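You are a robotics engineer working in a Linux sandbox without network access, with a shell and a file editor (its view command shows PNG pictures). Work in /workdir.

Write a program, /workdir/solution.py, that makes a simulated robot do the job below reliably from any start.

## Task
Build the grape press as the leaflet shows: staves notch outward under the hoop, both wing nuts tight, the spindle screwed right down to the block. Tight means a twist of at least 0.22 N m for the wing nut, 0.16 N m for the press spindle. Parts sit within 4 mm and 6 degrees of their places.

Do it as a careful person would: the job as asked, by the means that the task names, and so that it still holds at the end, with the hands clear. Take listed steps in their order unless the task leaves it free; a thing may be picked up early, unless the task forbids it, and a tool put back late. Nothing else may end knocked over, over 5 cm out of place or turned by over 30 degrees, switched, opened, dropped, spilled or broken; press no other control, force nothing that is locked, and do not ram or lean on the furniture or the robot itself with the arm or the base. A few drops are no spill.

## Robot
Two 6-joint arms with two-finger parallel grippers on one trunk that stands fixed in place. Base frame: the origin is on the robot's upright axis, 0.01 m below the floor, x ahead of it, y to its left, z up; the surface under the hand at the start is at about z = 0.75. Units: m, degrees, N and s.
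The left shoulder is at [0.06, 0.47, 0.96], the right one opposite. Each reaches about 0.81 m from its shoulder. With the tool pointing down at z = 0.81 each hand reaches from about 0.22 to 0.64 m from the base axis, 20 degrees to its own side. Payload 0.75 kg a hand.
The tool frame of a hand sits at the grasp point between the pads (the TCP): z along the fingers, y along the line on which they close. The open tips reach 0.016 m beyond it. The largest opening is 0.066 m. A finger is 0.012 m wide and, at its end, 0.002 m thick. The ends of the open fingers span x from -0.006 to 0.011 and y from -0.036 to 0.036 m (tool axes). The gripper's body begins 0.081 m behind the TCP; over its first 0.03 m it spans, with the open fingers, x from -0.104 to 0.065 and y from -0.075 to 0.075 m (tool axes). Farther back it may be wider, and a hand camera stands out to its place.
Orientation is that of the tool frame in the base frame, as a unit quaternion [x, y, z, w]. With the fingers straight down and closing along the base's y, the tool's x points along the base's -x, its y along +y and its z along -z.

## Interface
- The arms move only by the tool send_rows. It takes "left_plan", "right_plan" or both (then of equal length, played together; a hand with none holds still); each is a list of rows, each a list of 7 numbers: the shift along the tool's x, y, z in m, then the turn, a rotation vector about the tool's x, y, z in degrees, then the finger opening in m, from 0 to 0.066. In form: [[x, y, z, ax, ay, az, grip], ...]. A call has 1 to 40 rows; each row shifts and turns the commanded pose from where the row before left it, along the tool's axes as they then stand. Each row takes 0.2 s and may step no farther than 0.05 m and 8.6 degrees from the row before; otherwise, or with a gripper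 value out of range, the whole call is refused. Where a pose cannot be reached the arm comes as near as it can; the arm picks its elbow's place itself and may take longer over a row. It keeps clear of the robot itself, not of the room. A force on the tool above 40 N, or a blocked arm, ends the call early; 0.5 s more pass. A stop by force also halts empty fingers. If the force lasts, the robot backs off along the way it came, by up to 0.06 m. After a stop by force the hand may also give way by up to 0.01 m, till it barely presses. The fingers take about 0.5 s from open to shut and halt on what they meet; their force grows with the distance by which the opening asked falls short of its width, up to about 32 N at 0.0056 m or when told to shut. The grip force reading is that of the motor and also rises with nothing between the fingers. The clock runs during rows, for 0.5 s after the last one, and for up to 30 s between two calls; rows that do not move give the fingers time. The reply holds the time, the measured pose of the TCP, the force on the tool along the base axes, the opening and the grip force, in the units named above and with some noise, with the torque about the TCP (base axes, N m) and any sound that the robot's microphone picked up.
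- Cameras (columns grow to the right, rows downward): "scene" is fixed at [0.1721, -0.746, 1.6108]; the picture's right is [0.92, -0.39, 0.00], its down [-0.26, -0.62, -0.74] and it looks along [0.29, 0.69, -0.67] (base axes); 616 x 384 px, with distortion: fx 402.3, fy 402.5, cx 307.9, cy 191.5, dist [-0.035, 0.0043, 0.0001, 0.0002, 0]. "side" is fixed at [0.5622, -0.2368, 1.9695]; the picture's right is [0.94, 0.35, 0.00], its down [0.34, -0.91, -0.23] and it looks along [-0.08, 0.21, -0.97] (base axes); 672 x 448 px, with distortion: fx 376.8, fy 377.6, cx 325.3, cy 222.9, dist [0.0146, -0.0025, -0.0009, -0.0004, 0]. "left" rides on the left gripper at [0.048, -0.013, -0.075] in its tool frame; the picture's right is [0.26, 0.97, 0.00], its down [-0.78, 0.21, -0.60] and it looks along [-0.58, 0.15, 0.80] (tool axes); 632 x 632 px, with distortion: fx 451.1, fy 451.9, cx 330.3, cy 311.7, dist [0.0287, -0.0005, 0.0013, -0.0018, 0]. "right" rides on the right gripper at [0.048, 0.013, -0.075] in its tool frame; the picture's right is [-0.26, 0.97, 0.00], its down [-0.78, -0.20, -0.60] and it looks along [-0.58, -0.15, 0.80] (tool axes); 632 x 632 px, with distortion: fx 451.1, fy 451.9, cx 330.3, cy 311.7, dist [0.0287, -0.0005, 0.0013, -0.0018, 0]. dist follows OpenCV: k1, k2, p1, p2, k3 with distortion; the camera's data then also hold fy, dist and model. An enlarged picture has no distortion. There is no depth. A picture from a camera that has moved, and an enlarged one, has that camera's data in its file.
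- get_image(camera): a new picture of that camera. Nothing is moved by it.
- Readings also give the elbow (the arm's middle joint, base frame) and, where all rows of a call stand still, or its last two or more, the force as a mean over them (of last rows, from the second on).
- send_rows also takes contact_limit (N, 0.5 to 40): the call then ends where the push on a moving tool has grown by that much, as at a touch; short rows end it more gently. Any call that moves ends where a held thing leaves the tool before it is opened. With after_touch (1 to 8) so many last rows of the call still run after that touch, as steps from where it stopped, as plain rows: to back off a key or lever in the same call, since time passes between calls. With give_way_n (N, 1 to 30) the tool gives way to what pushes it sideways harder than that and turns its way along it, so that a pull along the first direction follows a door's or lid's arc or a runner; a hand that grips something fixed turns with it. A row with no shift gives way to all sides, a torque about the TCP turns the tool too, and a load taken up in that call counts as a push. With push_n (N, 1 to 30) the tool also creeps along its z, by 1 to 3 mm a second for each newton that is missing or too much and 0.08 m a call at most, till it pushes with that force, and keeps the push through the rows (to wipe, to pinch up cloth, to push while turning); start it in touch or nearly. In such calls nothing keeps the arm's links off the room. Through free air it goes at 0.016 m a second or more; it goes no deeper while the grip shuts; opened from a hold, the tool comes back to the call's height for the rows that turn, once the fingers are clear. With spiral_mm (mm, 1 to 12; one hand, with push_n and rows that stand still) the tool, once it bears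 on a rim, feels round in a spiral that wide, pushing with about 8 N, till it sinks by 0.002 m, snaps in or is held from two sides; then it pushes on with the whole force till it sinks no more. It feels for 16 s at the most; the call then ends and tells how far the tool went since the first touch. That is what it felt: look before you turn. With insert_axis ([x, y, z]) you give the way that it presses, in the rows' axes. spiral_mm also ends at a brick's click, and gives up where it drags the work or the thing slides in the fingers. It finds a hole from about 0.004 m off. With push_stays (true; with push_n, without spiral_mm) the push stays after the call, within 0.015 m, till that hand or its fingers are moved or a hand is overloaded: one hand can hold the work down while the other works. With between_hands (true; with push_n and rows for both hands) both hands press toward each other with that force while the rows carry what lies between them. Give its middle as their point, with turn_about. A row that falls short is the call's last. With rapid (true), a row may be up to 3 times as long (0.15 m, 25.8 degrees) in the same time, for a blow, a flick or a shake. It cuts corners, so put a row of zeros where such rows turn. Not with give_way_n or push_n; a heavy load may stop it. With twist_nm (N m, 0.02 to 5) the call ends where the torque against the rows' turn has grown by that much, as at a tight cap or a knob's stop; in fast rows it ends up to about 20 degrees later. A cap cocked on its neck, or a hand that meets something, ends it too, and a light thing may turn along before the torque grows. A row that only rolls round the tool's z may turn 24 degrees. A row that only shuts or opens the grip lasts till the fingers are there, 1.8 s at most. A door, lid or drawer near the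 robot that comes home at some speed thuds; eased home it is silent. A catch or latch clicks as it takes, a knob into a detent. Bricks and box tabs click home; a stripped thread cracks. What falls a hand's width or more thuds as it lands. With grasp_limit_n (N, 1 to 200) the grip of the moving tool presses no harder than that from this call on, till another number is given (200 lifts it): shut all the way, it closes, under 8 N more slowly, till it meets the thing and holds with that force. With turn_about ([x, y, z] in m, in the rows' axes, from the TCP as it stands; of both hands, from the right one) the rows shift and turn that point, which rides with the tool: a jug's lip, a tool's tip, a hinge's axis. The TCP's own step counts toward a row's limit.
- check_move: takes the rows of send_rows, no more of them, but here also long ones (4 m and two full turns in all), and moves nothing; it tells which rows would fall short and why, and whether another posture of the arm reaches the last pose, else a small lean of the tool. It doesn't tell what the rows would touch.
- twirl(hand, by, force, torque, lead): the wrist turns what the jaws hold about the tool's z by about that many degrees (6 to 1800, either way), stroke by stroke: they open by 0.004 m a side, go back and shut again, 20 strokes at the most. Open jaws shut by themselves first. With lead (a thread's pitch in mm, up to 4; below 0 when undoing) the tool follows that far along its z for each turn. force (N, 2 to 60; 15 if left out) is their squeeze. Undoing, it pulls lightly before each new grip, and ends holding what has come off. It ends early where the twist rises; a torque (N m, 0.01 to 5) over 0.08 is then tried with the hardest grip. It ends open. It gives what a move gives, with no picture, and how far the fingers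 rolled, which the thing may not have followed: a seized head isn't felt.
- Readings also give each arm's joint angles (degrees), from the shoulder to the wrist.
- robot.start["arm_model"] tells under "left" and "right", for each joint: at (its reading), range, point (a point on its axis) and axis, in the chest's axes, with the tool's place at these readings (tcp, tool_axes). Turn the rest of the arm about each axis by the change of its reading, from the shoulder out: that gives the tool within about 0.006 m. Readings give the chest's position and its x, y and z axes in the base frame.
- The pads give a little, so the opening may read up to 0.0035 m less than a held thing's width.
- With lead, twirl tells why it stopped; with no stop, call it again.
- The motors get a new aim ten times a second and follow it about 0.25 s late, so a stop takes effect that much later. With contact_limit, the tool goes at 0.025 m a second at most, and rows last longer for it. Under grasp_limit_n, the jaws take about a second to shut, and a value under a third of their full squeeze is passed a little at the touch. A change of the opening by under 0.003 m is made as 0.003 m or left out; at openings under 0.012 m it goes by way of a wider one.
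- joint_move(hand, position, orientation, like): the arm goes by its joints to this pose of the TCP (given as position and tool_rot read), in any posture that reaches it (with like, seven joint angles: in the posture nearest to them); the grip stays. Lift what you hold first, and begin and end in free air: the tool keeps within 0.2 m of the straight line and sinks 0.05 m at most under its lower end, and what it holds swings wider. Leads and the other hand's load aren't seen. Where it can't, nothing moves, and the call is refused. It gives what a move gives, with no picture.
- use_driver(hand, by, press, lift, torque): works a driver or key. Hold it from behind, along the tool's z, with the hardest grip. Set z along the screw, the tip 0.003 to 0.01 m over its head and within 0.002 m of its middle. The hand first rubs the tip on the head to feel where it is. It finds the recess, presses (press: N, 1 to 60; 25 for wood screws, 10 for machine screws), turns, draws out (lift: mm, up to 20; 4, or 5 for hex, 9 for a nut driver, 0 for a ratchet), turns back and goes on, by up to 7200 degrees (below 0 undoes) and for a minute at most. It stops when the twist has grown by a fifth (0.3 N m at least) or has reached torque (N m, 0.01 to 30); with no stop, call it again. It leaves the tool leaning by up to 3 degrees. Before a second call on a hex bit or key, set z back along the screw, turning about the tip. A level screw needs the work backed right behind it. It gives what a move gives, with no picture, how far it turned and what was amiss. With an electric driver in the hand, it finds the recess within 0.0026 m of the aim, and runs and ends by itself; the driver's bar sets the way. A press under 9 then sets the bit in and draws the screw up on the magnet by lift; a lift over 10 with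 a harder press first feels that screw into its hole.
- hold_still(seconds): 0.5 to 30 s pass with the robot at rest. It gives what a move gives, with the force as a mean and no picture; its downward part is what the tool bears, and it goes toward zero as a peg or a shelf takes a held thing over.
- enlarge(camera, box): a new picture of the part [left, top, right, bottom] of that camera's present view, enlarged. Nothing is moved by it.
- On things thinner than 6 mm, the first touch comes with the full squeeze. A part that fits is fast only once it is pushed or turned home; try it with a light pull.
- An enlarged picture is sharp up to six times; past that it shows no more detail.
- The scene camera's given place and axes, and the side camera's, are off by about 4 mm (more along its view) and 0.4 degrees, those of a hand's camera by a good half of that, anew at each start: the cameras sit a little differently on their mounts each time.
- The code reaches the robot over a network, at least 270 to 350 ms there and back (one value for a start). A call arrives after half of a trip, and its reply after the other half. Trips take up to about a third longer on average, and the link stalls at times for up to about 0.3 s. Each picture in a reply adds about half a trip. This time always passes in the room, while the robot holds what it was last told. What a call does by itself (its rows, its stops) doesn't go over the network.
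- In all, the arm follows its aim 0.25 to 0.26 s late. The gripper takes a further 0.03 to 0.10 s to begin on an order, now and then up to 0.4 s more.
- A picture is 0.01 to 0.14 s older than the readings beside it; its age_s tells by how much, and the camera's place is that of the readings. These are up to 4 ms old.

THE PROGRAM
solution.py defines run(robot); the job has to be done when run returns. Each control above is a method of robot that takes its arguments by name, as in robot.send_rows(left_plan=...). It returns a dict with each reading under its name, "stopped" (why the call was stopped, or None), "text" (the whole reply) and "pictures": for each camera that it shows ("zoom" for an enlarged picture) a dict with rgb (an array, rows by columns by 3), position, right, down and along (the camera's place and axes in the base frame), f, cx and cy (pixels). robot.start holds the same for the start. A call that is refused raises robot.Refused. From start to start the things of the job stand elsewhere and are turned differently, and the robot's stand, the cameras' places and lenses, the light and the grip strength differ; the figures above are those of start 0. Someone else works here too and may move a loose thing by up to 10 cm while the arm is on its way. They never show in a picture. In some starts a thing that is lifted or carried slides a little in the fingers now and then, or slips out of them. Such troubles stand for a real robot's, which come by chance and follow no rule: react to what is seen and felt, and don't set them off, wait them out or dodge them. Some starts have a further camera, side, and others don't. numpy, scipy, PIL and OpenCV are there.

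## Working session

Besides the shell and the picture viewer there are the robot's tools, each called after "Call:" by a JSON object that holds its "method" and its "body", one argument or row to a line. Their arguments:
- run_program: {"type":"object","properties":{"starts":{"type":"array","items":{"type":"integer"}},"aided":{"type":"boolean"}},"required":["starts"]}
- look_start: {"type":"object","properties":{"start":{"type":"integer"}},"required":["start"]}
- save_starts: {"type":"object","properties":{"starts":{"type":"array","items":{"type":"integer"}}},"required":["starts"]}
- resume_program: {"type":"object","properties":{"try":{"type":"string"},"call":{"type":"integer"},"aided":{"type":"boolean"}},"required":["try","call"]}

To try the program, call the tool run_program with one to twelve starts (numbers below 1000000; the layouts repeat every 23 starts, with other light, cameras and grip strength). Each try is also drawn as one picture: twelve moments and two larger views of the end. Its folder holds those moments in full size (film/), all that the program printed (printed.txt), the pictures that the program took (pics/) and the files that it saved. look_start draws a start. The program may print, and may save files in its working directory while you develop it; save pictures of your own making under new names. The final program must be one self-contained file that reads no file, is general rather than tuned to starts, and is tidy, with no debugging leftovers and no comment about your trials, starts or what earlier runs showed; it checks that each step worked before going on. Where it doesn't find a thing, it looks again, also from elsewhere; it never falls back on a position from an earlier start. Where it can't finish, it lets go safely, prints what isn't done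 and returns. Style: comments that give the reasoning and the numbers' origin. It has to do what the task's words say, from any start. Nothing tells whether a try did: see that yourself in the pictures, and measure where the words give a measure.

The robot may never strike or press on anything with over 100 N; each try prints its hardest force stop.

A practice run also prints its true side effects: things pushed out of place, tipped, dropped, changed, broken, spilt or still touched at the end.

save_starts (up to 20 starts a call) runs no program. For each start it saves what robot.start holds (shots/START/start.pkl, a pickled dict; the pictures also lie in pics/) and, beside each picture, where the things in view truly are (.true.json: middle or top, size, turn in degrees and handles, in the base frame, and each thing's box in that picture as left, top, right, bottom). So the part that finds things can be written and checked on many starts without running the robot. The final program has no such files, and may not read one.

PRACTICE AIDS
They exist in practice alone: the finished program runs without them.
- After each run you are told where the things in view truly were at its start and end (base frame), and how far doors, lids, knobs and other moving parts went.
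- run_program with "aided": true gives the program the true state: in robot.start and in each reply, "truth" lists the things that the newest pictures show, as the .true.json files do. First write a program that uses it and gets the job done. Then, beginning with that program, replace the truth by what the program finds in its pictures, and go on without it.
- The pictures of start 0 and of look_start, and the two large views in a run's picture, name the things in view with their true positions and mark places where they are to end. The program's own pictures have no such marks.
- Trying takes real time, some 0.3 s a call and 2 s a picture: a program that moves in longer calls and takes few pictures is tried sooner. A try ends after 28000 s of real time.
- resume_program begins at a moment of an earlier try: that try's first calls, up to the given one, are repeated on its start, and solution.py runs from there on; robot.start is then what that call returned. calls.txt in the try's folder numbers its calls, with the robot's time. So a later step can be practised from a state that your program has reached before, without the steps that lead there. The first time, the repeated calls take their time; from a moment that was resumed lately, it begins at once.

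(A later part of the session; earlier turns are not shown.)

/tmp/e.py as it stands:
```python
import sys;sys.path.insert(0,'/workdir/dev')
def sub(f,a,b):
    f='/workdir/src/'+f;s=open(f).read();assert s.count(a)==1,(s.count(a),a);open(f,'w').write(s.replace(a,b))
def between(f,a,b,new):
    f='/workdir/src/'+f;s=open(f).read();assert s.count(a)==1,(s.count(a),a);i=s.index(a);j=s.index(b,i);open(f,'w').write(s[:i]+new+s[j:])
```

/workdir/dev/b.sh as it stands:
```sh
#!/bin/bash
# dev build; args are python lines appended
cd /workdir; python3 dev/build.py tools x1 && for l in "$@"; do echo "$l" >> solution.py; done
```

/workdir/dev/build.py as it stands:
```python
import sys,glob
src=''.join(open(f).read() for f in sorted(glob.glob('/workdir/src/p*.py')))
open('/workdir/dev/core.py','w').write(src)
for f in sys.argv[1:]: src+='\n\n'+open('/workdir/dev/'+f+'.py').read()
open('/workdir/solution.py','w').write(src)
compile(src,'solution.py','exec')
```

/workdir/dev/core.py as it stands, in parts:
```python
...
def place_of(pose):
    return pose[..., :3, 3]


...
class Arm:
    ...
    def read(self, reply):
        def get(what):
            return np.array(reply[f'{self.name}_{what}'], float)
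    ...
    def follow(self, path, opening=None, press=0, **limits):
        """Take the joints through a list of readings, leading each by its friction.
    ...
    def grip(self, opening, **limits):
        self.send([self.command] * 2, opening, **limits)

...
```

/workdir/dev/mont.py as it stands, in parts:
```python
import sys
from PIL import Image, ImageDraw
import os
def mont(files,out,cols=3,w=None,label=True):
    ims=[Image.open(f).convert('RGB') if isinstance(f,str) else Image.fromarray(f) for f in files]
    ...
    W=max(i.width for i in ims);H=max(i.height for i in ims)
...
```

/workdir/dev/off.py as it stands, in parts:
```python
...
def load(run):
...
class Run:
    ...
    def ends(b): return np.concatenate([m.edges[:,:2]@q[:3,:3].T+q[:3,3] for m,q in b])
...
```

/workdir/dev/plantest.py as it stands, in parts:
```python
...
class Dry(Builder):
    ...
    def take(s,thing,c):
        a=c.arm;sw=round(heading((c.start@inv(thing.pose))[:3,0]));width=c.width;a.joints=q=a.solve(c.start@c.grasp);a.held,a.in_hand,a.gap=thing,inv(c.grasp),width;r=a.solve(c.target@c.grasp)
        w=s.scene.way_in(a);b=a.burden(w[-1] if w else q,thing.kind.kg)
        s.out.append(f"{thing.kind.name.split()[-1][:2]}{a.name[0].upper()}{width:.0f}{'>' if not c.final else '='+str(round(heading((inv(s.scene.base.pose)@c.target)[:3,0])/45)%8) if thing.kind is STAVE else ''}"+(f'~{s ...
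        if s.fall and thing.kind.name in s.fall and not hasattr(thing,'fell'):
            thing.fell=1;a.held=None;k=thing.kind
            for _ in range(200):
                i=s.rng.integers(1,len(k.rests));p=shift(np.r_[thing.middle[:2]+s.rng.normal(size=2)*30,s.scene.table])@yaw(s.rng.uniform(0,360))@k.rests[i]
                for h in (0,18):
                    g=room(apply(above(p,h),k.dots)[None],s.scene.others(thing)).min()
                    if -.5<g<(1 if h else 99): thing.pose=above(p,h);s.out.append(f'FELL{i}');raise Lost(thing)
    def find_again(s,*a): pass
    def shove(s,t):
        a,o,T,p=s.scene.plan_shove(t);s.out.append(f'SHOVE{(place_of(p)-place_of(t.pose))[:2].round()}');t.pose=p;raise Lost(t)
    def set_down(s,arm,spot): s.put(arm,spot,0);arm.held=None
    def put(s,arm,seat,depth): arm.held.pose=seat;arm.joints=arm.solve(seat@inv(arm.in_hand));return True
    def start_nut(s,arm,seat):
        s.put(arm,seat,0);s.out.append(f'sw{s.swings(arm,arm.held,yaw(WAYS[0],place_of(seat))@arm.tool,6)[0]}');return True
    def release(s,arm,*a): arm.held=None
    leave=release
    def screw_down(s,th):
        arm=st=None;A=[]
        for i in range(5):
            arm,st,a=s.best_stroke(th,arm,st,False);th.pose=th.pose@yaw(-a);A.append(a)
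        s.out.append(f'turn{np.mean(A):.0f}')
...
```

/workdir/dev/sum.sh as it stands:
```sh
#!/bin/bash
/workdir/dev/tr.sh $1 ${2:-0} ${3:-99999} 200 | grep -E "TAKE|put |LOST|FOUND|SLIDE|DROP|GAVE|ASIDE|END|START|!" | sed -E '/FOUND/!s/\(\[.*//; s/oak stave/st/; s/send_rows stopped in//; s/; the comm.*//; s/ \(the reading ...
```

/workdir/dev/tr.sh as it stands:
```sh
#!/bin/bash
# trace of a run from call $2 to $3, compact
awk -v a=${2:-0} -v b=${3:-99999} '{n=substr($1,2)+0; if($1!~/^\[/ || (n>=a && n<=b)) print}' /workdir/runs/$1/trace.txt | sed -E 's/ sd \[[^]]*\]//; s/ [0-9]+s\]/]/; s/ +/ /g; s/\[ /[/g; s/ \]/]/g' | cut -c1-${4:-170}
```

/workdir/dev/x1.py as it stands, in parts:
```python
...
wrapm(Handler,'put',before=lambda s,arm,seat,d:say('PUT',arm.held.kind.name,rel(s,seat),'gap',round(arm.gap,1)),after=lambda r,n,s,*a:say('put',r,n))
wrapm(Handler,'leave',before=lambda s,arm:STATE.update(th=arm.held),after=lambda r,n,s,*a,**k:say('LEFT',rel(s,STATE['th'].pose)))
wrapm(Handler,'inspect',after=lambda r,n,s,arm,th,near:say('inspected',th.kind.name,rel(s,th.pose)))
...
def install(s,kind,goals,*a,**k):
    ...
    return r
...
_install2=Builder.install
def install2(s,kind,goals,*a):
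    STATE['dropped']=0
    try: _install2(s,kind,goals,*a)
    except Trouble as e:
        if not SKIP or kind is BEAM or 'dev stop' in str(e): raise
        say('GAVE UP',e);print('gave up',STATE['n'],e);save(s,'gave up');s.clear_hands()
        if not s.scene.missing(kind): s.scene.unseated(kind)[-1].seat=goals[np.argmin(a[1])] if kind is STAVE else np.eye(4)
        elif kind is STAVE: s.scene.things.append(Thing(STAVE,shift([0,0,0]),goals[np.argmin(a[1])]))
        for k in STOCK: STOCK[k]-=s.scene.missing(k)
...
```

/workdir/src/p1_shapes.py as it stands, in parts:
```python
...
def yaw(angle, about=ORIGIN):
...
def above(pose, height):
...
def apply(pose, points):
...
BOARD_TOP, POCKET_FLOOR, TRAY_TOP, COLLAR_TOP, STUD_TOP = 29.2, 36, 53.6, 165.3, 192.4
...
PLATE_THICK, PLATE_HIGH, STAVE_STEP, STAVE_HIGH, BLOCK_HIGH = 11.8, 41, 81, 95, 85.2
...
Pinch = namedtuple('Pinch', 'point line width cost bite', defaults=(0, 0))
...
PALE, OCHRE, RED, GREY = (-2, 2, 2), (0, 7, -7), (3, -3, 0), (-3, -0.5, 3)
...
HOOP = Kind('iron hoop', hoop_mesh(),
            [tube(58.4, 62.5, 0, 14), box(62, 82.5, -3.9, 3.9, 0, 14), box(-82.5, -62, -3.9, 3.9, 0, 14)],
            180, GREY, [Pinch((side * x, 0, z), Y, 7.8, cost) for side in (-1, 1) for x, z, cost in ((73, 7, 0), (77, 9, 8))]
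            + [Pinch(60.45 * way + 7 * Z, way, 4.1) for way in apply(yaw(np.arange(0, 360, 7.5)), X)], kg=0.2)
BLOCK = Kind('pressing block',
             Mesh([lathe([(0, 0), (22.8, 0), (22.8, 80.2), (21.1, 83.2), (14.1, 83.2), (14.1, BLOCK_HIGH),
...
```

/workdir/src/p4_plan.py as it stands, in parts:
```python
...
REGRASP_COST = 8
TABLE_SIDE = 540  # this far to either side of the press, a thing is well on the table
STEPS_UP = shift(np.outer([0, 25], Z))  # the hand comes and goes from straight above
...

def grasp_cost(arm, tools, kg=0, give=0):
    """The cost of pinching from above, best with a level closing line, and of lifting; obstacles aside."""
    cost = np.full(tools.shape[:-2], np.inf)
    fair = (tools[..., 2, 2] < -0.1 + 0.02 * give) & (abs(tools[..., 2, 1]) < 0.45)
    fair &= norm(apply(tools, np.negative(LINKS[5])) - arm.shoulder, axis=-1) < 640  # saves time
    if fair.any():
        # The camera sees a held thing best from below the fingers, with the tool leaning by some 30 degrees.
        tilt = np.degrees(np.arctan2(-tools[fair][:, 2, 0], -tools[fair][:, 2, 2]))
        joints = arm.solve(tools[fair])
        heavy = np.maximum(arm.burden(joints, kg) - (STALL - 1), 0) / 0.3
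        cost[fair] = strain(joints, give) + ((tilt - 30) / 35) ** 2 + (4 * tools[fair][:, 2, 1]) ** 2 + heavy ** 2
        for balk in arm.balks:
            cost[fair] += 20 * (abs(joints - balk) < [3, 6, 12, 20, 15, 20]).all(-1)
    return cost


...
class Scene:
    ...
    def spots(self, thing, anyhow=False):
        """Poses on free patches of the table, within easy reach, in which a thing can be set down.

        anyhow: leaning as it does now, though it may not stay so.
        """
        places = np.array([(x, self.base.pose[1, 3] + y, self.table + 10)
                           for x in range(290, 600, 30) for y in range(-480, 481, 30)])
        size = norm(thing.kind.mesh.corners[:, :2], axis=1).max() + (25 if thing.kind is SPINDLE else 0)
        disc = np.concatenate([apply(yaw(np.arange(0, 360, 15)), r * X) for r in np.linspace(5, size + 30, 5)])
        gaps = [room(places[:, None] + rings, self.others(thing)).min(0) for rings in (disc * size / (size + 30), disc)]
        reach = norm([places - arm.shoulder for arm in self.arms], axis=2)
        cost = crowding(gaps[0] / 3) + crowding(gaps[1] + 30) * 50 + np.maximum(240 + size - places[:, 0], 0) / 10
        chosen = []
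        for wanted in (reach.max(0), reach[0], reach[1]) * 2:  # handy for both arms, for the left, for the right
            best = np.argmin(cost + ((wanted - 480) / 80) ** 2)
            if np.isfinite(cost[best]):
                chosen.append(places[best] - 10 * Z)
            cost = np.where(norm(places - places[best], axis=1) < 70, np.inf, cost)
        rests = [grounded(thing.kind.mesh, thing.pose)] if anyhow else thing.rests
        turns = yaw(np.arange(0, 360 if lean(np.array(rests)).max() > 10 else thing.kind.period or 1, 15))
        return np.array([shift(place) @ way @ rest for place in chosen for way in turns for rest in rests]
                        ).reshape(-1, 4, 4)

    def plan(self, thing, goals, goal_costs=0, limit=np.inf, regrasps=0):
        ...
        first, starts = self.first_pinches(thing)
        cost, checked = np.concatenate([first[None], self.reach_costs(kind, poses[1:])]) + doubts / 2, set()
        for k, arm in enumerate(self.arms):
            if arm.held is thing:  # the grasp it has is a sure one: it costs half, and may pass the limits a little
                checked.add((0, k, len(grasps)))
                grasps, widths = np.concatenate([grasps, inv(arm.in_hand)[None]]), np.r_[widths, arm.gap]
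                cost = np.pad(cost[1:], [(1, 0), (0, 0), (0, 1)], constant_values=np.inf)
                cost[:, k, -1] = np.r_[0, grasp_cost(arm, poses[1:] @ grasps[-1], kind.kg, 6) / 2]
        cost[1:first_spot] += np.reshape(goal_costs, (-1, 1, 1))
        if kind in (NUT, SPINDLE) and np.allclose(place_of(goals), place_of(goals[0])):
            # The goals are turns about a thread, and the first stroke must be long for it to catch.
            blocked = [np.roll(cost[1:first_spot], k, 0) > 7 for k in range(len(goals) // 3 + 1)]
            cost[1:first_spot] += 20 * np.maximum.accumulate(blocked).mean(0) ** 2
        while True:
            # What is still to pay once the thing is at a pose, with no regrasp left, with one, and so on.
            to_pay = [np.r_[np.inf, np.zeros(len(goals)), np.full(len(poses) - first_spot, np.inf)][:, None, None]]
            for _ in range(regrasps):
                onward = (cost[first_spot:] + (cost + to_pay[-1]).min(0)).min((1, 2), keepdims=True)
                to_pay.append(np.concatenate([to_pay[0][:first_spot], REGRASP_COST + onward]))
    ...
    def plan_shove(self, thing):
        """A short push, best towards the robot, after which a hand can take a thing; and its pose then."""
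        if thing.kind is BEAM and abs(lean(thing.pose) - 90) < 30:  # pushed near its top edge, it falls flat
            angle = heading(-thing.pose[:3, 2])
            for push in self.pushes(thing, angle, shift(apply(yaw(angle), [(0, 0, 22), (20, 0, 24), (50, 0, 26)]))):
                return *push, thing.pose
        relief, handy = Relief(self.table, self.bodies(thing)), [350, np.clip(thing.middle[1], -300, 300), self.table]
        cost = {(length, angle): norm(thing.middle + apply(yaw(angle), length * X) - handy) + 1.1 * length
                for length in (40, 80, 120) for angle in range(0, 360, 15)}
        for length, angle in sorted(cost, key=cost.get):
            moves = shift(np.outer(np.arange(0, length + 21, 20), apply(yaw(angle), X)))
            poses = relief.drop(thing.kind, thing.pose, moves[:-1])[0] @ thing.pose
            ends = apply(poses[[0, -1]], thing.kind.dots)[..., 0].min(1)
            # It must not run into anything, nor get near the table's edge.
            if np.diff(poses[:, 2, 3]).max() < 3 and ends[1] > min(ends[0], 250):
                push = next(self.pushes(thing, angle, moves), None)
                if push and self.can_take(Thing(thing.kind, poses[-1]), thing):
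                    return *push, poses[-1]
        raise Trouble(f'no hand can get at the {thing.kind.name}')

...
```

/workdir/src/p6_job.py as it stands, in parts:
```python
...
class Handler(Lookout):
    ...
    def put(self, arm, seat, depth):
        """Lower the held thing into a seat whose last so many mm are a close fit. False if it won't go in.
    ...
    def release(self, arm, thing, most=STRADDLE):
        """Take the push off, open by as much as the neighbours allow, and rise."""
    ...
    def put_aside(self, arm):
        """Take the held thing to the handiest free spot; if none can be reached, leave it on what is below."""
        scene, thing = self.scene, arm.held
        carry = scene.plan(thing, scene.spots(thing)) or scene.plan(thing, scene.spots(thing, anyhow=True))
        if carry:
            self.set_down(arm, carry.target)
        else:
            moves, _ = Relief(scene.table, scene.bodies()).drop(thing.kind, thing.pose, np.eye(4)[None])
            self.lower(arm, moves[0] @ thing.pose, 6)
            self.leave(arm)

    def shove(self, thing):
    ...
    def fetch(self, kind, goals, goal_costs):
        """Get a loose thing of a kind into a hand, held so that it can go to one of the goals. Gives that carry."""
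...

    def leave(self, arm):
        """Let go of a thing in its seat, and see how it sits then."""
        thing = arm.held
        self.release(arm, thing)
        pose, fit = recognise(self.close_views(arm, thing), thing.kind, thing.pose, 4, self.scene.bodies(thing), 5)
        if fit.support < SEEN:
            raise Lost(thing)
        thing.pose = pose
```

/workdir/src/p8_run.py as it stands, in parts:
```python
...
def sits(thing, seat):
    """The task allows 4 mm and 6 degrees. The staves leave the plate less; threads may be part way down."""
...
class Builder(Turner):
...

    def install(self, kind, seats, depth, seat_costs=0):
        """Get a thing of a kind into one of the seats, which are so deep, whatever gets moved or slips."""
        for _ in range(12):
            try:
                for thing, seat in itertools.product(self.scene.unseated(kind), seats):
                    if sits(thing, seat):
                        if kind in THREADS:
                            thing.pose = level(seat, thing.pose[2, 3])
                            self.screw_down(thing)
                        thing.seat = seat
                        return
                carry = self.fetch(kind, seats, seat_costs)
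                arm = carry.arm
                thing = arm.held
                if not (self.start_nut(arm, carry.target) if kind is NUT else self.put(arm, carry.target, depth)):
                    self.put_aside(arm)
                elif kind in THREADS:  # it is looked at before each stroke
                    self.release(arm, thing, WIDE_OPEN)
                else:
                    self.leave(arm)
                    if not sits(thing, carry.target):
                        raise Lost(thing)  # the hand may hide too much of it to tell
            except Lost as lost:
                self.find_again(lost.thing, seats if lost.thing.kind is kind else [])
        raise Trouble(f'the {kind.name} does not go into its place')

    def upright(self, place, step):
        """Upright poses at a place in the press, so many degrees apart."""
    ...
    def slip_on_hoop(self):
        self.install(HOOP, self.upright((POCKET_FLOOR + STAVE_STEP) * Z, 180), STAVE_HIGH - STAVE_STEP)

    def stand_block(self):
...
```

```bash
cd /workdir && dev/tr.sh 056_start52 690 740 150 | grep -v "check_place" | tail -32; cat > dev/t1.py <<'EOF'
from off import *
L=pickle.load(open('/workdir/runs/056_start52/log.pkl','rb'))
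for n,k,q,i in L:
  if 694<i<740:
    t=[ (t['centre'],t['yaw'],t['tilt']) for t in q.get('truth') or [] if t['name']=='iron hoop']
    if n=='send_rows': print(i,len(k.get('left_plan',[])),np.delete(q['left_joint angles'],2),q['left_finger_gap'],q['left_gripper_force'],bool(q['stopped']),t)
EOF
dev/py t1.py
```

```text
[691] check_hold sup 0.78 n 96 [0.1 -0. 0.8 -0. -0.6 -0.2]
[691] check_hold sup 0.80 n 97 [-0.1 0. 1.4 0. -0.5 -0.2]
[694] grip 23.1 gap 22.7
[699] inspected iron hoop [-224.8 64.8 1.4 0.2 6.5]
[699] TAKE iron hoop left 7.8 swivel 0 [69. 0. 7.] tilt 10 cost 0.8 final True at [-224.8 64.8 1.4 0.2 6.5] ([0.322, 0.096, 0.737], -90.0, 0, [0.73, 0
[701] settle 1.0 1 [-0.7 0.5 -0.6 0. 0.1 0.3] q [47.1 45.7 74.5 7. 63.7 -135.5]
[704] settle 2.0 2 [-0.2 -0.2 -2. -0.2 -0. -0.3] q [47. 49. 74.6 7.3 60.3 -136.6]
[706] settle 0.1 1 [0. 0.1 -0. -0. 0.1 -0.2] q [47. 49. 74.4 7.4 60.8 -136.6]
[707] grip 0 gap 7.6
[709] check_hold sup 0.51 n 68 [-0.1 0.3 -0.1 -0.4 0.6 0.1]
[709] check_hold sup 0.78 n 63 [0.1 0.3 -0.6 -0.4 5.3 0.1]
[712] check_hold sup 0.63 n 68 [-0.1 -0.1 0.4 -0.3 0.1 0.7]
[712] check_hold sup 0.79 n 67 [-0. 0. 0.1 0. 2.2 0.1]
[715] grip 23.1 gap 22.7
[720] inspected iron hoop [-227. 64.2 1. 0.2 7.3]
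[720] TAKE iron hoop left 7.8 swivel 0 [69. 0. 5.] tilt 45 cost 0.9 final True at [-227. 64.2 1. 0.2 7.3] ([0.319, 0.095, 0.737], -89.0, 0, [0.73, 0.7
[721] ! send_rows left hand out of reach, approached as far as the arm can: row 15 (row 15: joint 2 at its end (1 is at the shoulder); short by 0.007 
[722] ! send_rows stopped in row 3 (left hand): the force on the tool passed its limit at 40 N (the readings are from after the stop); the commanded p
[723] ! send_rows stopped in row 3 (left hand): the force on the tool passed its limit at 40 N (the readings are from after the stop); the commanded p
[724] ! send_rows left hand out of reach, approached as far as the arm can: row 14 (row 14: joint 2 at its end (1 is at the shoulder); short by 0.015 
[725] ! send_rows stopped in row 15 (left hand): the force on the tool passed its limit at 40 N (the readings are from after the stop); the commanded 
[726] ! send_rows stopped in row 14 (left hand): the force on the tool passed its limit at 40 N (the readings are from after the stop); the commanded 
[729] END real 817 cpu 17
695 5 [  41.9   57.4   53.1   18.6   88.9 -140.6] 0.0227 0.1 False [([0.322, 0.096, 0.737], -90.0, 0)]
696 10 [  42.6   42.7   65.4   13.4   82.7 -135.1] 0.0659 0.0 False [([0.322, 0.096, 0.737], -90.0, 0)]
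700 6 [  47.    45.3   74.5    7.    64.4 -135.3] 0.0216 0.1 False [([0.322, 0.096, 0.737], -90.0, 0)]
701 2 [  47.1   45.7   74.5    7.    63.7 -135.5] 0.0216 0.1 False [([0.322, 0.096, 0.737], -90.0, 0)]
703 5 [  47.1   49.    74.6    7.    60.9 -135.7] 0.0216 0.1 False [([0.322, 0.096, 0.737], -90.0, 0)]
704 2 [  47.    49.    74.6    7.3   60.3 -136.6] 0.0216 0.0 False [([0.322, 0.096, 0.737], -90.0, 0)]
706 2 [  47.    48.9   74.4    7.4   60.8 -136.6] 0.0216 0.0 False [([0.322, 0.096, 0.737], -90.0, 0)]
707 2 [  47.    49.    74.4    7.5   60.8 -136.6] 0.0076 20.4 False [([0.321, 0.096, 0.737], -90.0, 0)]
708 5 [  47.1   44.1   74.2    7.    65.8 -135.8] 0.0076 20.8 False [([0.322, 0.096, 0.775], -91.0, 5)]
710 17 [  47.1   44.4   73.5    7.    65.8 -135.8] 0.0076 20.3 False [([0.324, 0.093, 0.773], -90.0, 8)]
713 11 [  47.3   48.2   75.3    7.1   60.4 -135.6] 0.0076 19.9 False [([0.319, 0.095, 0.739], -89.0, 1)]
714 2 [  47.3   48.2   75.3    7.1   60.3 -135.6] 0.0076 20.4 False [([0.319, 0.095, 0.739], -89.0, 1)]
715 2 [  47.4   48.2   75.3    7.1   60.1 -135.6] 0.0227 0.1 False [([0.319, 0.095, 0.737], -89.0, 0)]
716 5 [  47.4   43.4   75.4    6.8   64.7 -134.6] 0.0227 0.0 False [([0.319, 0.095, 0.737], -89.0, 0)]
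717 10 [  39.5   33.7   81.6   17.2   71.1 -121.9] 0.0655 0.1 False [([0.319, 0.095, 0.737], -89.0, 0)]
721 17 [  38.8   67.8   27.7   28.   109.5 -136.3] 0.022 0.0 True [([0.319, 0.095, 0.737], -89.0, 0)]
722 18 [  38.8   66.2   28.1   28.   109.6 -136.3] 0.022 0.0 True [([0.319, 0.095, 0.737], -89.0, 0)]
723 17 [  38.9   64.8   29.4   28.1  109.1 -136.2] 0.022 0.1 True [([0.319, 0.095, 0.737], -89.0, 0)]
724 16 [  39.2   67.8   29.1   28.   109.  -136.8] 0.022 0.1 True [([0.319, 0.095, 0.737], -89.0, 0)]
725 18 [  38.6   67.8   27.4   28.5  109.9 -136.3] 0.022 0.1 True [([0.319, 0.095, 0.737], -89.0, 0)]
726 17 [  39.1   67.8   27.    28.3  109.9 -136.4] 0.022 0.1 True [([0.319, 0.095, 0.737], -89.0, 0)]
727 40 [-17.2 -22.8  94.6   4.1  84.4 -17.4] 0.022 0.0 False [([0.319, 0.095, 0.737], -89.0, 0)]
728 5 [-25.5 -34.7 104.    0.7  81.   -0.8] 0.022 0.1 False [([0.319, 0.095, 0.737], -89.0, 0)]
```

```bash
cd /workdir && cp -r src /tmp/src_bak13 && cat > /tmp/a.py <<'EOF'
exec(open('/tmp/e.py').read())
between('p1_shapes.py',"            180, GREY, [Pinch((side * x, 0, z), Y, 7.8, cost)","BLOCK = Kind",
'''            180, GREY, [Pinch(60.45 * way + 8 * Z, way, 4.1) for way in apply(yaw(np.arange(0, 360, 7.5)), X)]
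            # Held by a lug, it may droop in a weak grip.
            + [Pinch((side * x, 0, z), Y, 7.8, cost) for side in (-1, 1) for x, z, cost in ((72, 7, 12), (77, 9, 20))],
            kg=0.2)
''')
sub('p8_run.py','''    def install(self, kind, seats, depth, seat_costs=0):
        """Get a thing of a kind into one of the seats, which are so deep, whatever gets moved or slips."""
''','''    def install(self, kind, seats, depth, seat_costs=0, fall=0):
        """Get a thing of a kind into one of the seats, which are so deep, whatever gets moved or slips.

        fall: how far it has to slide down by itself, because the fingers can't follow.
        """
''')
sub('p8_run.py',"self.fetch(kind, seats, seat_costs)","self.fetch(kind, above(seats, fall), seat_costs)")
sub('p8_run.py',"self.put(arm, carry.target, depth))","self.put(arm, carry.target, depth - fall))")
sub('p8_run.py','''                    self.leave(arm)
                    if not sits(thing, carry.target):''','''                    self.leave(arm, fall)
                    if not sits(thing, above(carry.target, -fall)):''')
sub('p8_run.py','''        self.install(HOOP, self.upright((POCKET_FLOOR + STAVE_STEP) * Z, 180), STAVE_HIGH - STAVE_STEP)
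''','''        # A finger on the inside of its wall meets the staves' tops.
        self.install(HOOP, self.upright((POCKET_FLOOR + STAVE_STEP) * Z, 180), STAVE_HIGH - STAVE_STEP, fall=8)
''')
sub('p6_job.py','''    def leave(self, arm):
        """Let go of a thing in its seat, and see how it sits then."""
        thing = arm.held
        self.release(arm, thing)
''','''    def leave(self, arm, fall=0):
        """Let go of a thing so high above its seat, and see how it sits then."""
        thing = arm.held
        self.release(arm, thing)
        thing.pose = above(thing.pose, -fall)
''')
EOF
python3 /tmp/a.py; python3 dev/build.py; sed -i 's/def install2(s,kind,goals,\*a):/def install2(s,kind,goals,*a,**kw):/; s/_install2(s,kind,goals,\*a)/_install2(s,kind,goals,*a,**kw)/' dev/x1.py
(timeout 570 dev/py plantest.py H 1 0 23 1 2 25 3 26 72 4 5 6 7 30 8 9 10 11 > /tmp/o1 2>&1 & timeout 570 dev/py plantest.py H 1 12 13 82 14 15 16 17 18 41 19 20 21 44 67 22 43 > /tmp/o2 2>&1; wait; cat /tmp/o1 /tmp/o2)
```

```text
0 [509.  56.] 51s hoL4 hoL4 hoL4 hoL4 hoL4 hoL4 hoL4 hoL4 hoL4 hoL4 hoL4 hoL4 **the iron hoop do**
23 [556.   3.] 24s hoL4 hoL4 hoL4 hoL4 hoL4 hoL4 hoL4 hoL4 hoL4 hoL4 hoL4 hoL4 **the iron hoop do**
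1 [528. -29.] 37s hoL4 hoR4 hoR4 hoR4 hoR4 hoR4 hoR4 hoR4 hoR4 hoR4 hoR4 hoR4 **the iron hoop do**
2 [ 548. -132.] 83s hoL4>~20[e50] hoR4 hoR4 hoR4 hoR4 hoR4 hoR4 hoR4 hoR4 hoR4 hoR4 hoR4 hoR4 **the iron hoop do**
25 [522.  72.] 46s hoL4 hoL4 hoL4 hoL4 hoL4 hoL4 hoL4 hoL4 hoL4 hoL4 hoL4 hoL4 **the iron hoop do**
3 [485. -96.] 93s hoL4> hoR4 hoR4 hoR4 hoR4 hoR4 hoR4 hoR4 hoR4 hoR4 hoR4 hoR4 hoR4 **the iron hoop do**
26 [ 471. -295.] 196s SHOVE[-35.  20.] hoL4>~-30 hoR4 hoR4 hoR4 hoR4 hoR4 hoR4 hoR4 hoR4 hoR4 hoR4 hoR4 **the iron hoop do**
12 [ 527. -104.] 71s hoL4> hoR4 hoR4 hoR4 hoR4 hoR4 hoR4 hoR4 hoR4 hoR4 hoR4 hoR4 hoR4 **the iron hoop do**
13 [495. -27.] 52s hoL4 hoR4 hoR4 hoR4 hoR4 hoR4 hoR4 hoR4 hoR4 hoR4 hoR4 hoR4 **the iron hoop do**
82 [549. -73.] 40s hoL4> hoR4 hoR4 hoR4 hoR4 hoR4 hoR4 hoR4 hoR4 hoR4 hoR4 hoR4 hoR4 **the iron hoop do**
14 [515. -50.] 56s hoL4> hoR4 hoR4 hoR4 hoR4 hoR4 hoR4 hoR4 hoR4 hoR4 hoR4 hoR4 hoR4 **the iron hoop do**
15 [562. -32.] 25s hoL4> hoR4 hoR4 hoR4 hoR4 hoR4 hoR4 hoR4 hoR4 hoR4 hoR4 hoR4 hoR4 **the iron hoop do**
16 [487. -66.] 73s hoL4 hoR4 hoR4 hoR4 hoR4 hoR4 hoR4 hoR4 hoR4 hoR4 hoR4 hoR4 **the iron hoop do**
17 [535.  35.] 32s hoL4[e49] hoL4 hoL4 hoL4 hoL4 hoL4 hoL4 hoL4 hoL4 hoL4 hoL4 hoL4 **the iron hoop do**
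18 [ 551. -140.] 75s hoL4>[e48] hoR4 hoR4 hoR4 hoR4 hoR4 hoR4 hoR4 hoR4 hoR4 hoR4 hoR4 hoR4 **the iron hoop do**
41 [541. -41.] 40s hoL4> hoR4 hoR4 hoR4 hoR4 hoR4 hoR4 hoR4 hoR4 hoR4 hoR4 hoR4 hoR4 **the iron hoop do**
19 [556. -60.] 34s hoL4> hoR4 hoR4 hoR4 hoR4 hoR4 hoR4 hoR4 hoR4 hoR4 hoR4 hoR4 hoR4 **the iron hoop do**
20 [622. -21.] 11s hoL4> hoR4 hoR4 hoR4 hoR4 hoR4 hoR4 hoR4 hoR4 hoR4 hoR4 hoR4 hoR4 **the iron hoop do**
21 [516. -29.] 39s hoL4 hoR4 hoR4 hoR4 hoR4 hoR4 hoR4 hoR4 hoR4 hoR4 hoR4 hoR4 **the iron hoop do**
```

```bash
cd /workdir && sed -i 's/^    leave=release/    def leave(s,arm,fall=0): arm.held.pose=above(arm.held.pose,-fall);arm.held=None/' dev/plantest.py; dev/b.sh "HASTY=False" "STOP='press beam'"; (timeout 570 dev/py plantest.py H 1 72 4 5 6 7 30 8 > /tmp/o1 2>&1 & timeout 570 dev/py plantest.py H 1 9 10 11 44 67 22 43 > /tmp/o2 2>&1; wait; cat /tmp/o1 /tmp/o2)
```

```text
72 [ 478. -196.] 30s hoL4>[e50] hoR4
4 [487.  -7.] 0s hoL4
5 [489.  99.] 3s hoL4
6 [531.   3.] 2s hoL4[E48]
7 [535.   8.] 1s hoL4
30 [585. -42.] 7s hoL4>[e49] hoR4
8 [515. -91.] 17s hoL4> hoR4
9 [507.  -9.] 1s hoL4
10 [505.  34.] 0s hoL4
11 [565. -28.] 5s hoL4> hoR4
44 [517. -79.] 14s hoL4> hoR4
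67 [ 518. -129.] 18s hoL4> hoR4
22 [511.  -4.] 0s hoL4
43 [579. -77.] 5s hoL4> hoR4
```

Call:
{"method": "resume_program", "body": {
  "try": "055_start52",
  "call": 586,
  "aided": true
}}

```text
start 52: the program ran to its end; ended at 1085 s after 28 calls; force stops 0; side effects: bpress stave5 is still touched; bpress hoop is still touched; picture: runs/057_start52/film.png
truly, at the start (base frame, m): oak stave middle [0.565, 0.461, 0.778], turned 142.0 degrees; oak stave middle [0.534, 0.35, 0.778], turned 173.0 degrees; oak stave middle [0.46, 0.227, 0.778], turned -103.0 degrees; oak stave middle [0.36, 0.279, 0.778], turned -77.0 degrees; oak stave middle [0.696, 0.428, 0.778], turned 88.0 degrees; oak stave middle [0.623, 0.339, 0.778], turned 173.0 degrees; oak stave middle [0.615, 0.275, 0.778], turned 173.0 degrees; oak stave middle [0.608, 0.21, 0.778], turned 173.0 degrees; iron hoop middle [0.731, 0.258, 0.737], turned -22.0 degrees; pressing plate middle [0.478, -0.26, 0.751], turned 88.0 degrees; pressing block middle [0.395, -0.146, 0.773], turned 119.0 degrees; press beam middle [0.408, -0.508, 0.741], turned 153.0 degrees; wing nut middle [0.504, -0.182, 0.742], turned -22.0 degrees; wing nut middle [0.365, -0.237, 0.742], turned 8.0 degrees; press spindle middle [0.585, -0.308, 0.748], turned -74.0 degrees
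truly, at the end (base frame, m): oak stave middle [0.592, -0.002, 0.814], turned -7.0 degrees; oak stave middle [0.581, 0.038, 0.814], turned 39.0 degrees; oak stave middle [0.571, -0.039, 0.814], turned -52.0 degrees; oak stave middle [0.531, -0.05, 0.814], turned -97.0 degrees; oak stave middle [0.544, 0.059, 0.814], turned 84.0 degrees; oak stave middle [0.484, 0.011, 0.814], turned 173.0 degrees; oak stave middle [0.494, -0.029, 0.814], turned -142.0 degrees; oak stave middle [0.504, 0.048, 0.814], turned 128.0 degrees; iron hoop middle [0.538, 0.004, 0.862], turned -97.0 degrees; pressing plate middle [0.537, 0.005, 0.805], turned -9.0 degrees; pressing block middle [0.395, -0.146, 0.773], turned 119.0 degrees; press beam middle [0.408, -0.508, 0.741], turned 153.0 degrees; wing nut middle [0.504, -0.182, 0.742], turned -22.0 degrees; wing nut middle [0.365, -0.237, 0.742], turned 8.0 degrees; press spindle middle [0.585, -0.308, 0.748], turned -74.0 degrees; leaflet middle [0.777, -0.108, 0.863], turned -95.0 degrees
resume 055_start52/ck_586 1040.7

    ~~~~~~~~~~~~^^^^^^^^^^^^^^^^^^^^^^^^^^^^^^^^^^^^^^^^^^^^^^^^^^^^^^^^^^^^^^^^^^^^^^^^^^^^^^^^^^^^^^^^^^^
  File "solution.py", line 2394, in install2
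    try: _install2(s,kind,goals,*a,**kw)
         ~~~~~~~~~^^^^^^^^^^^^^^^^^^^^^^
  File "solution.py", line 2346, in install
    r=_install(s,kind,goals,*a,**k);save(s,kind.name)
  File "solution.py", line 2148, in install
    self.leave(arm, fall)
    ~~~~~~~~~~^^^^^^^^^^^
  File "solution.py", line 2305, in g
    if before: before(s,*a,**k)
               ~~~~~~^^^^^^^^^^
TypeError: <lambda>() takes 2 positional arguments but 3 were given
```

```bash
cd /workdir && sed -i "s/wrapm(Handler,'leave',before=lambda s,arm:/wrapm(Handler,'leave',before=lambda s,arm,*a:/" dev/x1.py; dev/b.sh "HASTY=False" "STOP='press beam'"; dev/sum.sh 055_start51 400 700;  dev/sum.sh 055_start57 600 900
```

```text
 >16
[424] st left 8.0 swivel 0 [-3. 6. 88.5] tilt 38 cost 0.7 final True at [-84.6 248.6 0. 0.2 -154.3]  >22
[466] LOST press spindle [47.7 -279.8 5.6 74.5 51.8] ['fetch', 'inspect']
[478] FOUND press spindle [46.6 -280.8 5.7 74.8 52.6] ([0.60, -0.19, 0.75], 149.0, 74, [0.71, 0.78])
[484] iron hoop left 7.8 swivel 0 [73. 0. 7.] tilt 30 cost 0.3 final True at [142.5 258.9 1.1 0.2 88.]  >15
[520] pressing block right 45.6 swivel 0 [0. 0. 68.] tilt 53 cost 2.2 final True at [-46.4 -221. 0.1 0.1 2.5]  >12
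[548] LOST pressing block [3.6 1.1 66. 0.1 71.9] []
[560] FOUND pressing block [3.7 1.2 66. 0.4 74.5] ([0.49, 0.09, 0.84], -177.0, 0, [0.79, 0.88])
[564] pressing block left 45.6 swivel 0 [0. 0. 68.] tilt 30 cost 0.3 final True at [2.5 1.2 66.4 0.1 69.3]  >11
[599] press beam right 32 swivel 0 [0. -0. 20.5] tilt 45 cost 29.1 final True at [184.4 -387.6 0.3 0.2 5.4] 
[605] SLIDE 6 3.96 3.59 F F F F F >18
[636] wing nut right 19.4 swivel 0 [0. 0. 7.] tilt 45 cost 2.2 final True at [-30.9 -355.1 0.3 0.2 73.] 
[661] START NUT True 16

[602] iron hoop right 7.8 swivel 0 [-73. 0. 7.] tilt 30 cost 0.3 final True at [-198.2 189.8 0.8 0.2 86.8]  >17
[640] pressing block right 45.6 swivel 0 [-0. 0. 68.] tilt 37 cost 0.5 final True at [60.8 -193.6 0.3 0.2 5.3]  >13
[672] press beam right 32 swivel 0 [0. -0. 20.5] tilt 45 cost 25.6 final True at [164.3 -228.3 -0.4 0.4 3.4] 
[679] SLIDE 1 4.07 3.98 F F >16
[712] wing nut right 19.4 swivel 0 [0. 0. 7.] tilt 37 cost 1.0 final True at [-124.3 -410.8 0.9 0.1 114.9]  F
[739] START NUT True 19
[882] wing nut right 19.4 swivel 0 [0. 0. 7.] tilt 38 cost 10.1 final False at [-149.4 -339.1 0.6 0.1 148.1] 
```

Call:
{"method": "resume_program", "body": {
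  "try": "055_start52",
  "call": 586,
  "aided": true
}}

```text
start 52: the program ran to its end; ended at 1299 s after 154 calls; force stops 0; side effects: none; picture: runs/058_start52/film.png
truly, at the start (base frame, m): oak stave middle [0.565, 0.461, 0.778], turned 142.0 degrees; oak stave middle [0.534, 0.35, 0.778], turned 173.0 degrees; oak stave middle [0.46, 0.227, 0.778], turned -103.0 degrees; oak stave middle [0.36, 0.279, 0.778], turned -77.0 degrees; oak stave middle [0.696, 0.428, 0.778], turned 88.0 degrees; oak stave middle [0.623, 0.339, 0.778], turned 173.0 degrees; oak stave middle [0.615, 0.275, 0.778], turned 173.0 degrees; oak stave middle [0.608, 0.21, 0.778], turned 173.0 degrees; iron hoop middle [0.731, 0.258, 0.737], turned -22.0 degrees; pressing plate middle [0.478, -0.26, 0.751], turned 88.0 degrees; pressing block middle [0.395, -0.146, 0.773], turned 119.0 degrees; press beam middle [0.408, -0.508, 0.741], turned 153.0 degrees; wing nut middle [0.504, -0.182, 0.742], turned -22.0 degrees; wing nut middle [0.365, -0.237, 0.742], turned 8.0 degrees; press spindle middle [0.585, -0.308, 0.748], turned -74.0 degrees
truly, at the end (base frame, m): oak stave middle [0.592, -0.002, 0.814], turned -7.0 degrees; oak stave middle [0.58, 0.038, 0.814], turned 38.0 degrees; oak stave middle [0.571, -0.039, 0.814], turned -52.0 degrees; oak stave middle [0.531, -0.05, 0.814], turned -97.0 degrees; oak stave middle [0.544, 0.06, 0.814], turned 84.0 degrees; oak stave middle [0.483, 0.011, 0.814], turned 174.0 degrees; oak stave middle [0.495, -0.029, 0.814], turned -142.0 degrees; oak stave middle [0.503, 0.048, 0.814], turned 127.0 degrees; iron hoop middle [0.538, 0.006, 0.855], turned 85.0 degrees; pressing plate middle [0.539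, 0.006, 0.805], turned -9.0 degrees; pressing block middle [0.539, 0.006, 0.839], turned -169.0 degrees; press beam middle [0.538, 0.005, 0.906], turned 83.0 degrees; wing nut middle [0.504, -0.182, 0.742], turned -22.0 degrees; wing nut middle [0.365, -0.237, 0.742], turned 8.0 degrees; press spindle middle [0.585, -0.308, 0.748], turned -74.0 degrees
resume 055_start52/ck_586 1040.7
lost iron hoop 604
Stopped: dev stop. Not done: the beam, the wing nuts, the spindle.
```

```bash
cd /workdir && dev/tr.sh 058_start52 586 675 150 | grep -v "check_place\|settle" | head -60; dev/tr.sh 055_start51 604 616 110
```

```text
[591] inspected iron hoop [161.3 274.7 0.8 0.4 75.]
[591] TAKE iron hoop left 4.1 swivel 0 [-58.4 15.6 8.] tilt 38 cost 6.9 final True at [161.3 274.7 0.8 0.4 75.] ([0.731, 0.258, 0.737], -22.0, 0, [0.7
[600] grip 0 gap 5.0
[600] SLIDE 1 3.65307639584576 3.5674695980011806
[603] check_hold sup 0.32 n 175 [-1. 0.9 -2.2 1.2 -2.9 -1.]
[603] check_hold sup 0.80 n 210 [1.2 -0.1 0.9 2.8 -0.1 -3.]
[603] PUT iron hoop [0. 0. 125. 0. 0.] gap 5.0
[604] ! send_rows heard: thud | stopped in row 25 (left hand): the held thing left the tool; the commanded pose is now the measured one
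[604] LOST iron hoop [94. 133.6 224.6 4.6 38.] ['put', 'hover', 'drive', 'travel', 'follow', 'send']
[616] searched True MB 210
[616] STOCK 12 cpu 8
[616] FOUND iron hoop [-16.9 276.7 18.6 1.2 29.7] ([0.554, 0.281, 0.755], 112.0, 180, [0.748, 0.762])
[620] inspected iron hoop [-17.1 275.7 18.4 0.3 28.9]
[620] TAKE iron hoop left 4.1 swivel 0 [-23.1 55.8 8.] tilt 38 cost 2.8 final True at [-17.1 275.7 18.4 0.3 28.9] ([0.554, 0.281, 0.755], 112.0, 180, 
[628] grip 0 gap 5.8
[630] check_hold sup 0.39 n 185 [-0.5 -0.5 -0.3 -0.2 0.7 1.5]
[630] check_hold sup 0.70 n 192 [0.6 1.9 3.3 -0.4 2.1 3.]
[630] PUT iron hoop [0. 0. 125. 0. 0.] gap 5.8
[636] check_hold sup 0.62 n 633 [-1.1 0. -3.1 0.4 -2.2 -0.2]
[636] check_hold sup 0.67 n 631 [-1.1 0.1 -3.8 1.1 -2.5 -0.5]
[647] lower [-0.4 -0.2 -4.2 0.1 0.3 -0.1]
[648] lower [0.8 -1.1 0.7 -0.1 -0. -0.1]
[651] check_hold sup 0.64 n 604 [-0. -0.3 -0.5 0.1 -0.7 0.]
[651] check_hold sup 0.64 n 607 [-0. -0.3 -0.6 0.1 -0.7 0.1]
[651] misfit [1.6 1.2 0.7 0.2]
[651] put True 21
[653] grip 21.6 gap 22.0
[657] LEFT [0.3 1.9 117.4 1.3 1.8]
[657] CKPT iron hoop real 118 cpu 11
[663] inspected pressing block [-123.1 -166. -0.1 0. 2.2]
[663] TAKE pressing block right 45.6 swivel 0 [0. 0. 68.] tilt 45 cost 0.8 final True at [-123.1 -166. -0.1 0. 2.2] ([0.395, -0.146, 0.773], 119.0, 0,
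[671] grip 0 gap 44.6
[673] check_hold sup 0.84 n 225 [-0. -0.2 0.2 0. 0.1 -0.]
[673] check_hold sup 0.85 n 225 [-0. -0.2 0.2 -0.3 0.1 -0.4]
[673] PUT pressing block [-0.8 0.5 65.4 0. 75.] gap 44.6
[604] check_place sup 0.83 n 445 [-0.5 -0.1 0.7 -0.4 0.9 -0.2]
[604] settle 0.6 0 [0.5 0. 0.4 0.5 -0.7 0.] q [10.9 61.6 58.2 49.8 28.8 109.1]
[605] grip 0 gap 30.8
[605] SLIDE 6 3.962997912731221 3.5977145745126937
[608] check_hold sup 0.56 n 378 [0.4 -0.1 -0.5 -0.7 2.7 -1.1]
[608] check_hold sup 0.80 n 376 [0.4 0.7 0.7 0.3 -0. -0.2]
[608] PUT press beam [0. 0. 165.3 0. -0.] gap 30.8
[610] settle 1.9 0 [-1.8 -0.5 -0.1 -0. 0.4 -0.1] q [57.6 49.1 41.6 -21.6 47.4 -151.4]
[613] check_hold sup 0.72 n 732 [-1.1 0.2 0.5 0.3 0.2 0.5]
[613] check_hold sup 0.72 n 733 [-1.1 0.2 0.5 0.4 0.2 0.5]
[615] settle 1.6 2 [0.4 -1. -1.2 -0. -0.2 -0.2] q [57.7 49.3 41.5 -22.8 47.1 -151.1]
```

```bash
cd /workdir && cat > dev/t1.py <<'EOF'
from off import *
import re
for run in sys.argv[1:]:
    f=f'/workdir/runs/{run}/trace.txt';T=open(f).read().split('\n');L=pickle.load(open(f[:-9]+'log.pkl','rb'))
    for l in T:
        if 'TAKE iron hoop' in l and ' 4.1 ' in l:
            c=int(l[1:].split()[0]);h=l.split('hoop ')[1].split()[0]
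            print(run,c,l.split('tilt')[1][:3],' '.join(f"{q[h+'_finger_gap']*1000:.1f}/"+''.join(str(t['tilt']) for t in q.get('truth') or [] if t['name']=='iron hoop') for n,k,q,i in L if c<i<c+28 and n=='send_rows' and h+'_plan' in k and k[h+'_plan'][-1][6]==0))
EOF
dev/py t1.py 055_start52 056_start52 057_start52 058_start52 045_start33 045_start36 055_start47 055_start57; dev/tr.sh 055_start51 616 630 110 | grep -v check
```

```text
055_start52 590  38 5.8/0 5.8/1 5.8/1 5.8/1 5.8/0 5.8/1 5.8/0 5.8/1
056_start52 591  38 5.0/0 5.4/2 5.4/0 5.4/1 5.4/1 5.4/1 5.4/1 5.4/1
057_start52 591  38 5.0/0 5.4/2 5.4/1 5.4/1 5.4/1 5.4/1 5.4/1 5.0/1 5.0/1
058_start52 591  38 5.0/0 5.0/1 5.0/5 0.0/180 0.0/180
058_start52 620  38 5.8/180 5.8/179 5.8/179 5.8/179 5.8/178 5.8/179 5.8/179 5.8/179 5.8/179 6.1/179 6.1/179 6.1/179 6.1/179 6.1/179 6.1/179 6.1/179
045_start33 501  38 5.4/0 5.4/2 5.4/1 5.4/1 5.4/1 5.4/0 5.4/0
045_start36 499  23 5.6/0 5.6/1 5.6/2 5.6/2 5.6/2 5.6/1 5.6/0 5.6/0
055_start47 655  30 5.1/0 5.3/2 5.3/1 5.3/1 5.3/1 5.3/2 5.3/2 5.3/1
055_start57 576  31 4.9/0 4.9/0 4.9/1 4.9/1 4.9/1 4.9/1 4.9/0 4.9/0
[618] ! send_rows stopped in row 3 (right hand): the force on the tool passed its limit at 40 N (the readings 
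[619] ! send_rows stopped in row 2 (right hand): the force on the tool passed its limit at 40 N (the readings 
[620] ! send_rows stopped in row 3 (right hand): the force on the tool passed its limit at 40 N (the readings 
[621] ! send_rows stopped in row 3 (right hand): the force on the tool passed its limit at 40 N (the readings 
[621] settle 13.0 6 [-1.2 -1.7 -12.8 -0.6 0.6 -0.1] q [57.6 50.3 43.6 -22.9 45.3 -150.4]
[622] ! send_rows stopped in row 3 (right hand): the force on the tool passed its limit at 40 N (the readings 
[622] lower [-1.4 -1.4 -12.8 -0.2 0.8 0.]
[623] lower [0.9 0.7 -1. 0.4 -0.4 0.2]
[626] misfit [1.6 0.9 0.5 0.]
[626] put True 18
[628] grip 46.3 gap 46.6
```

```bash
cd /workdir && cat > /tmp/a.py <<'EOF'
exec(open('/tmp/e.py').read())
sub('p4_plan.py','''def grasp_cost(arm, tools''','''def exposure(places):
    """The cost of handling things near the table's edge: a stave that slips bounces as far as 150 mm."""
    return np.maximum(TABLE_EDGE + 170 - places[..., 0], 0) / 25


def grasp_cost(arm, tools''')
sub('p4_plan.py',"TABLE_SIDE = 540  # this far to either side of the press, a thing is well on the table",
"TABLE_EDGE, TABLE_SIDE = 230, 540  # a thing is on the table from this x on, and this far to either side of the press")
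sub('p4_plan.py',"+ np.maximum(240 + size - places[:, 0], 0) / 10","+ exposure(places - size * X)")
sub('p4_plan.py',"        cost[1:first_spot] += np.reshape(goal_costs, (-1, 1, 1))\n",
"        cost[1:first_spot] += np.reshape(goal_costs, (-1, 1, 1))\n        cost[1:] += exposure(place_of(poses[1:]))[:, None, None] / 2\n")
sub('p4_plan.py',"min(ends[0], 250)","min(ends[0], TABLE_EDGE + 20)")
EOF
python3 /tmp/a.py; python3 dev/build.py; sed -i "s/{'>' if not c.final else/{'>%d'%(c.target[0,3]\/10) if not c.final else/" dev/plantest.py
(timeout 570 dev/py plantest.py psHbBnS 1 2 11 8 > /tmp/o1 2>&1 & timeout 570 dev/py plantest.py psHbBnS 1 18 19 1 > /tmp/o2 2>&1; wait; cat /tmp/o1 /tmp/o2)
```

```text
2 [ 548. -132.] 58s plR24 stR8=6 stR34=4 stL14>41 stR8=7 stL34>41 stR8=5 stL14>41 stR34=1 stL34>41 stR8=2 stL34=3 stL34>41 stR34=0 hoL4>38~-20[e49] hoR4 blR46 beR36[e44] nuR19 sw135 turn180 nuR19>47 nuR19 sw90 turn73 spR14 turn130
11 [565. -28.] 42s plR24 stL34=7[E45] stL8>41 stR8=6 stL34>41 stR34=1 stL14>41 stR34=0 stL14=2 stL14=5 stL34=3 stL8=4[E49] hoL4>35 hoR4 blR46 beR32[b3.8] nuR19 sw115 turn109 nuR19>41 nuL19 sw95 turn95 spR18>43 spR53 turn80
8 [515. -91.] 64s plR24 stR8=6 stR34=5 stL34=3 stL8=4[E43] stL8>38 stR34=1 stL34=2 stL14>38 stR8=0 stL34>35 stR8=7 hoL4>32 hoR4 blR46 beR32 nuR19 sw125 turn180 nuR19 sw75 turn92 spR53 turn130
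18 [ 551. -140.] 78s plR24 stR8=6 stL34=3 stL14>38 stR8=7 stL34>38 stR34=1 stL14>38 stR34=0 stL34>38 stR8=2 stL14>38 stR14=5 stL34>38 stR8=4 hoL4>35[e48] hoR4 blR46 beR36 nuR19 sw160 turn170 nuR19 sw95 turn94 spR53 turn130
19 [556. -60.] 73s plR24 stR34=0 stL14>41 stR34=1 stR14=6 stL8>41 stR8=7[E41] stL14=5 stL34=3 stL34=2 stL34>41 stR8=4 hoL4>35 hoR4 blR46 beR32 nuR19 sw120 turn127 nuR19>38 nuL19 sw100 turn94 spR53 turn100
1 [528. -29.] 52s plR24 stL34>41 stR34=0 stL8>38 stR34=1 stL34=7 stL14=5 stL34=3 stL8=4 stL8=2 stL14>38 stR8=6 hoL4 blR46 beR32 nuR19 sw115 turn127 nuR19>38 nuL19 sw115 turn110 spR53 turn95
```

```bash
cd /workdir && dev/b.sh "HASTY=False" "SKIP=True" "NOSIDE=.3"
```

```text
(no output)
```

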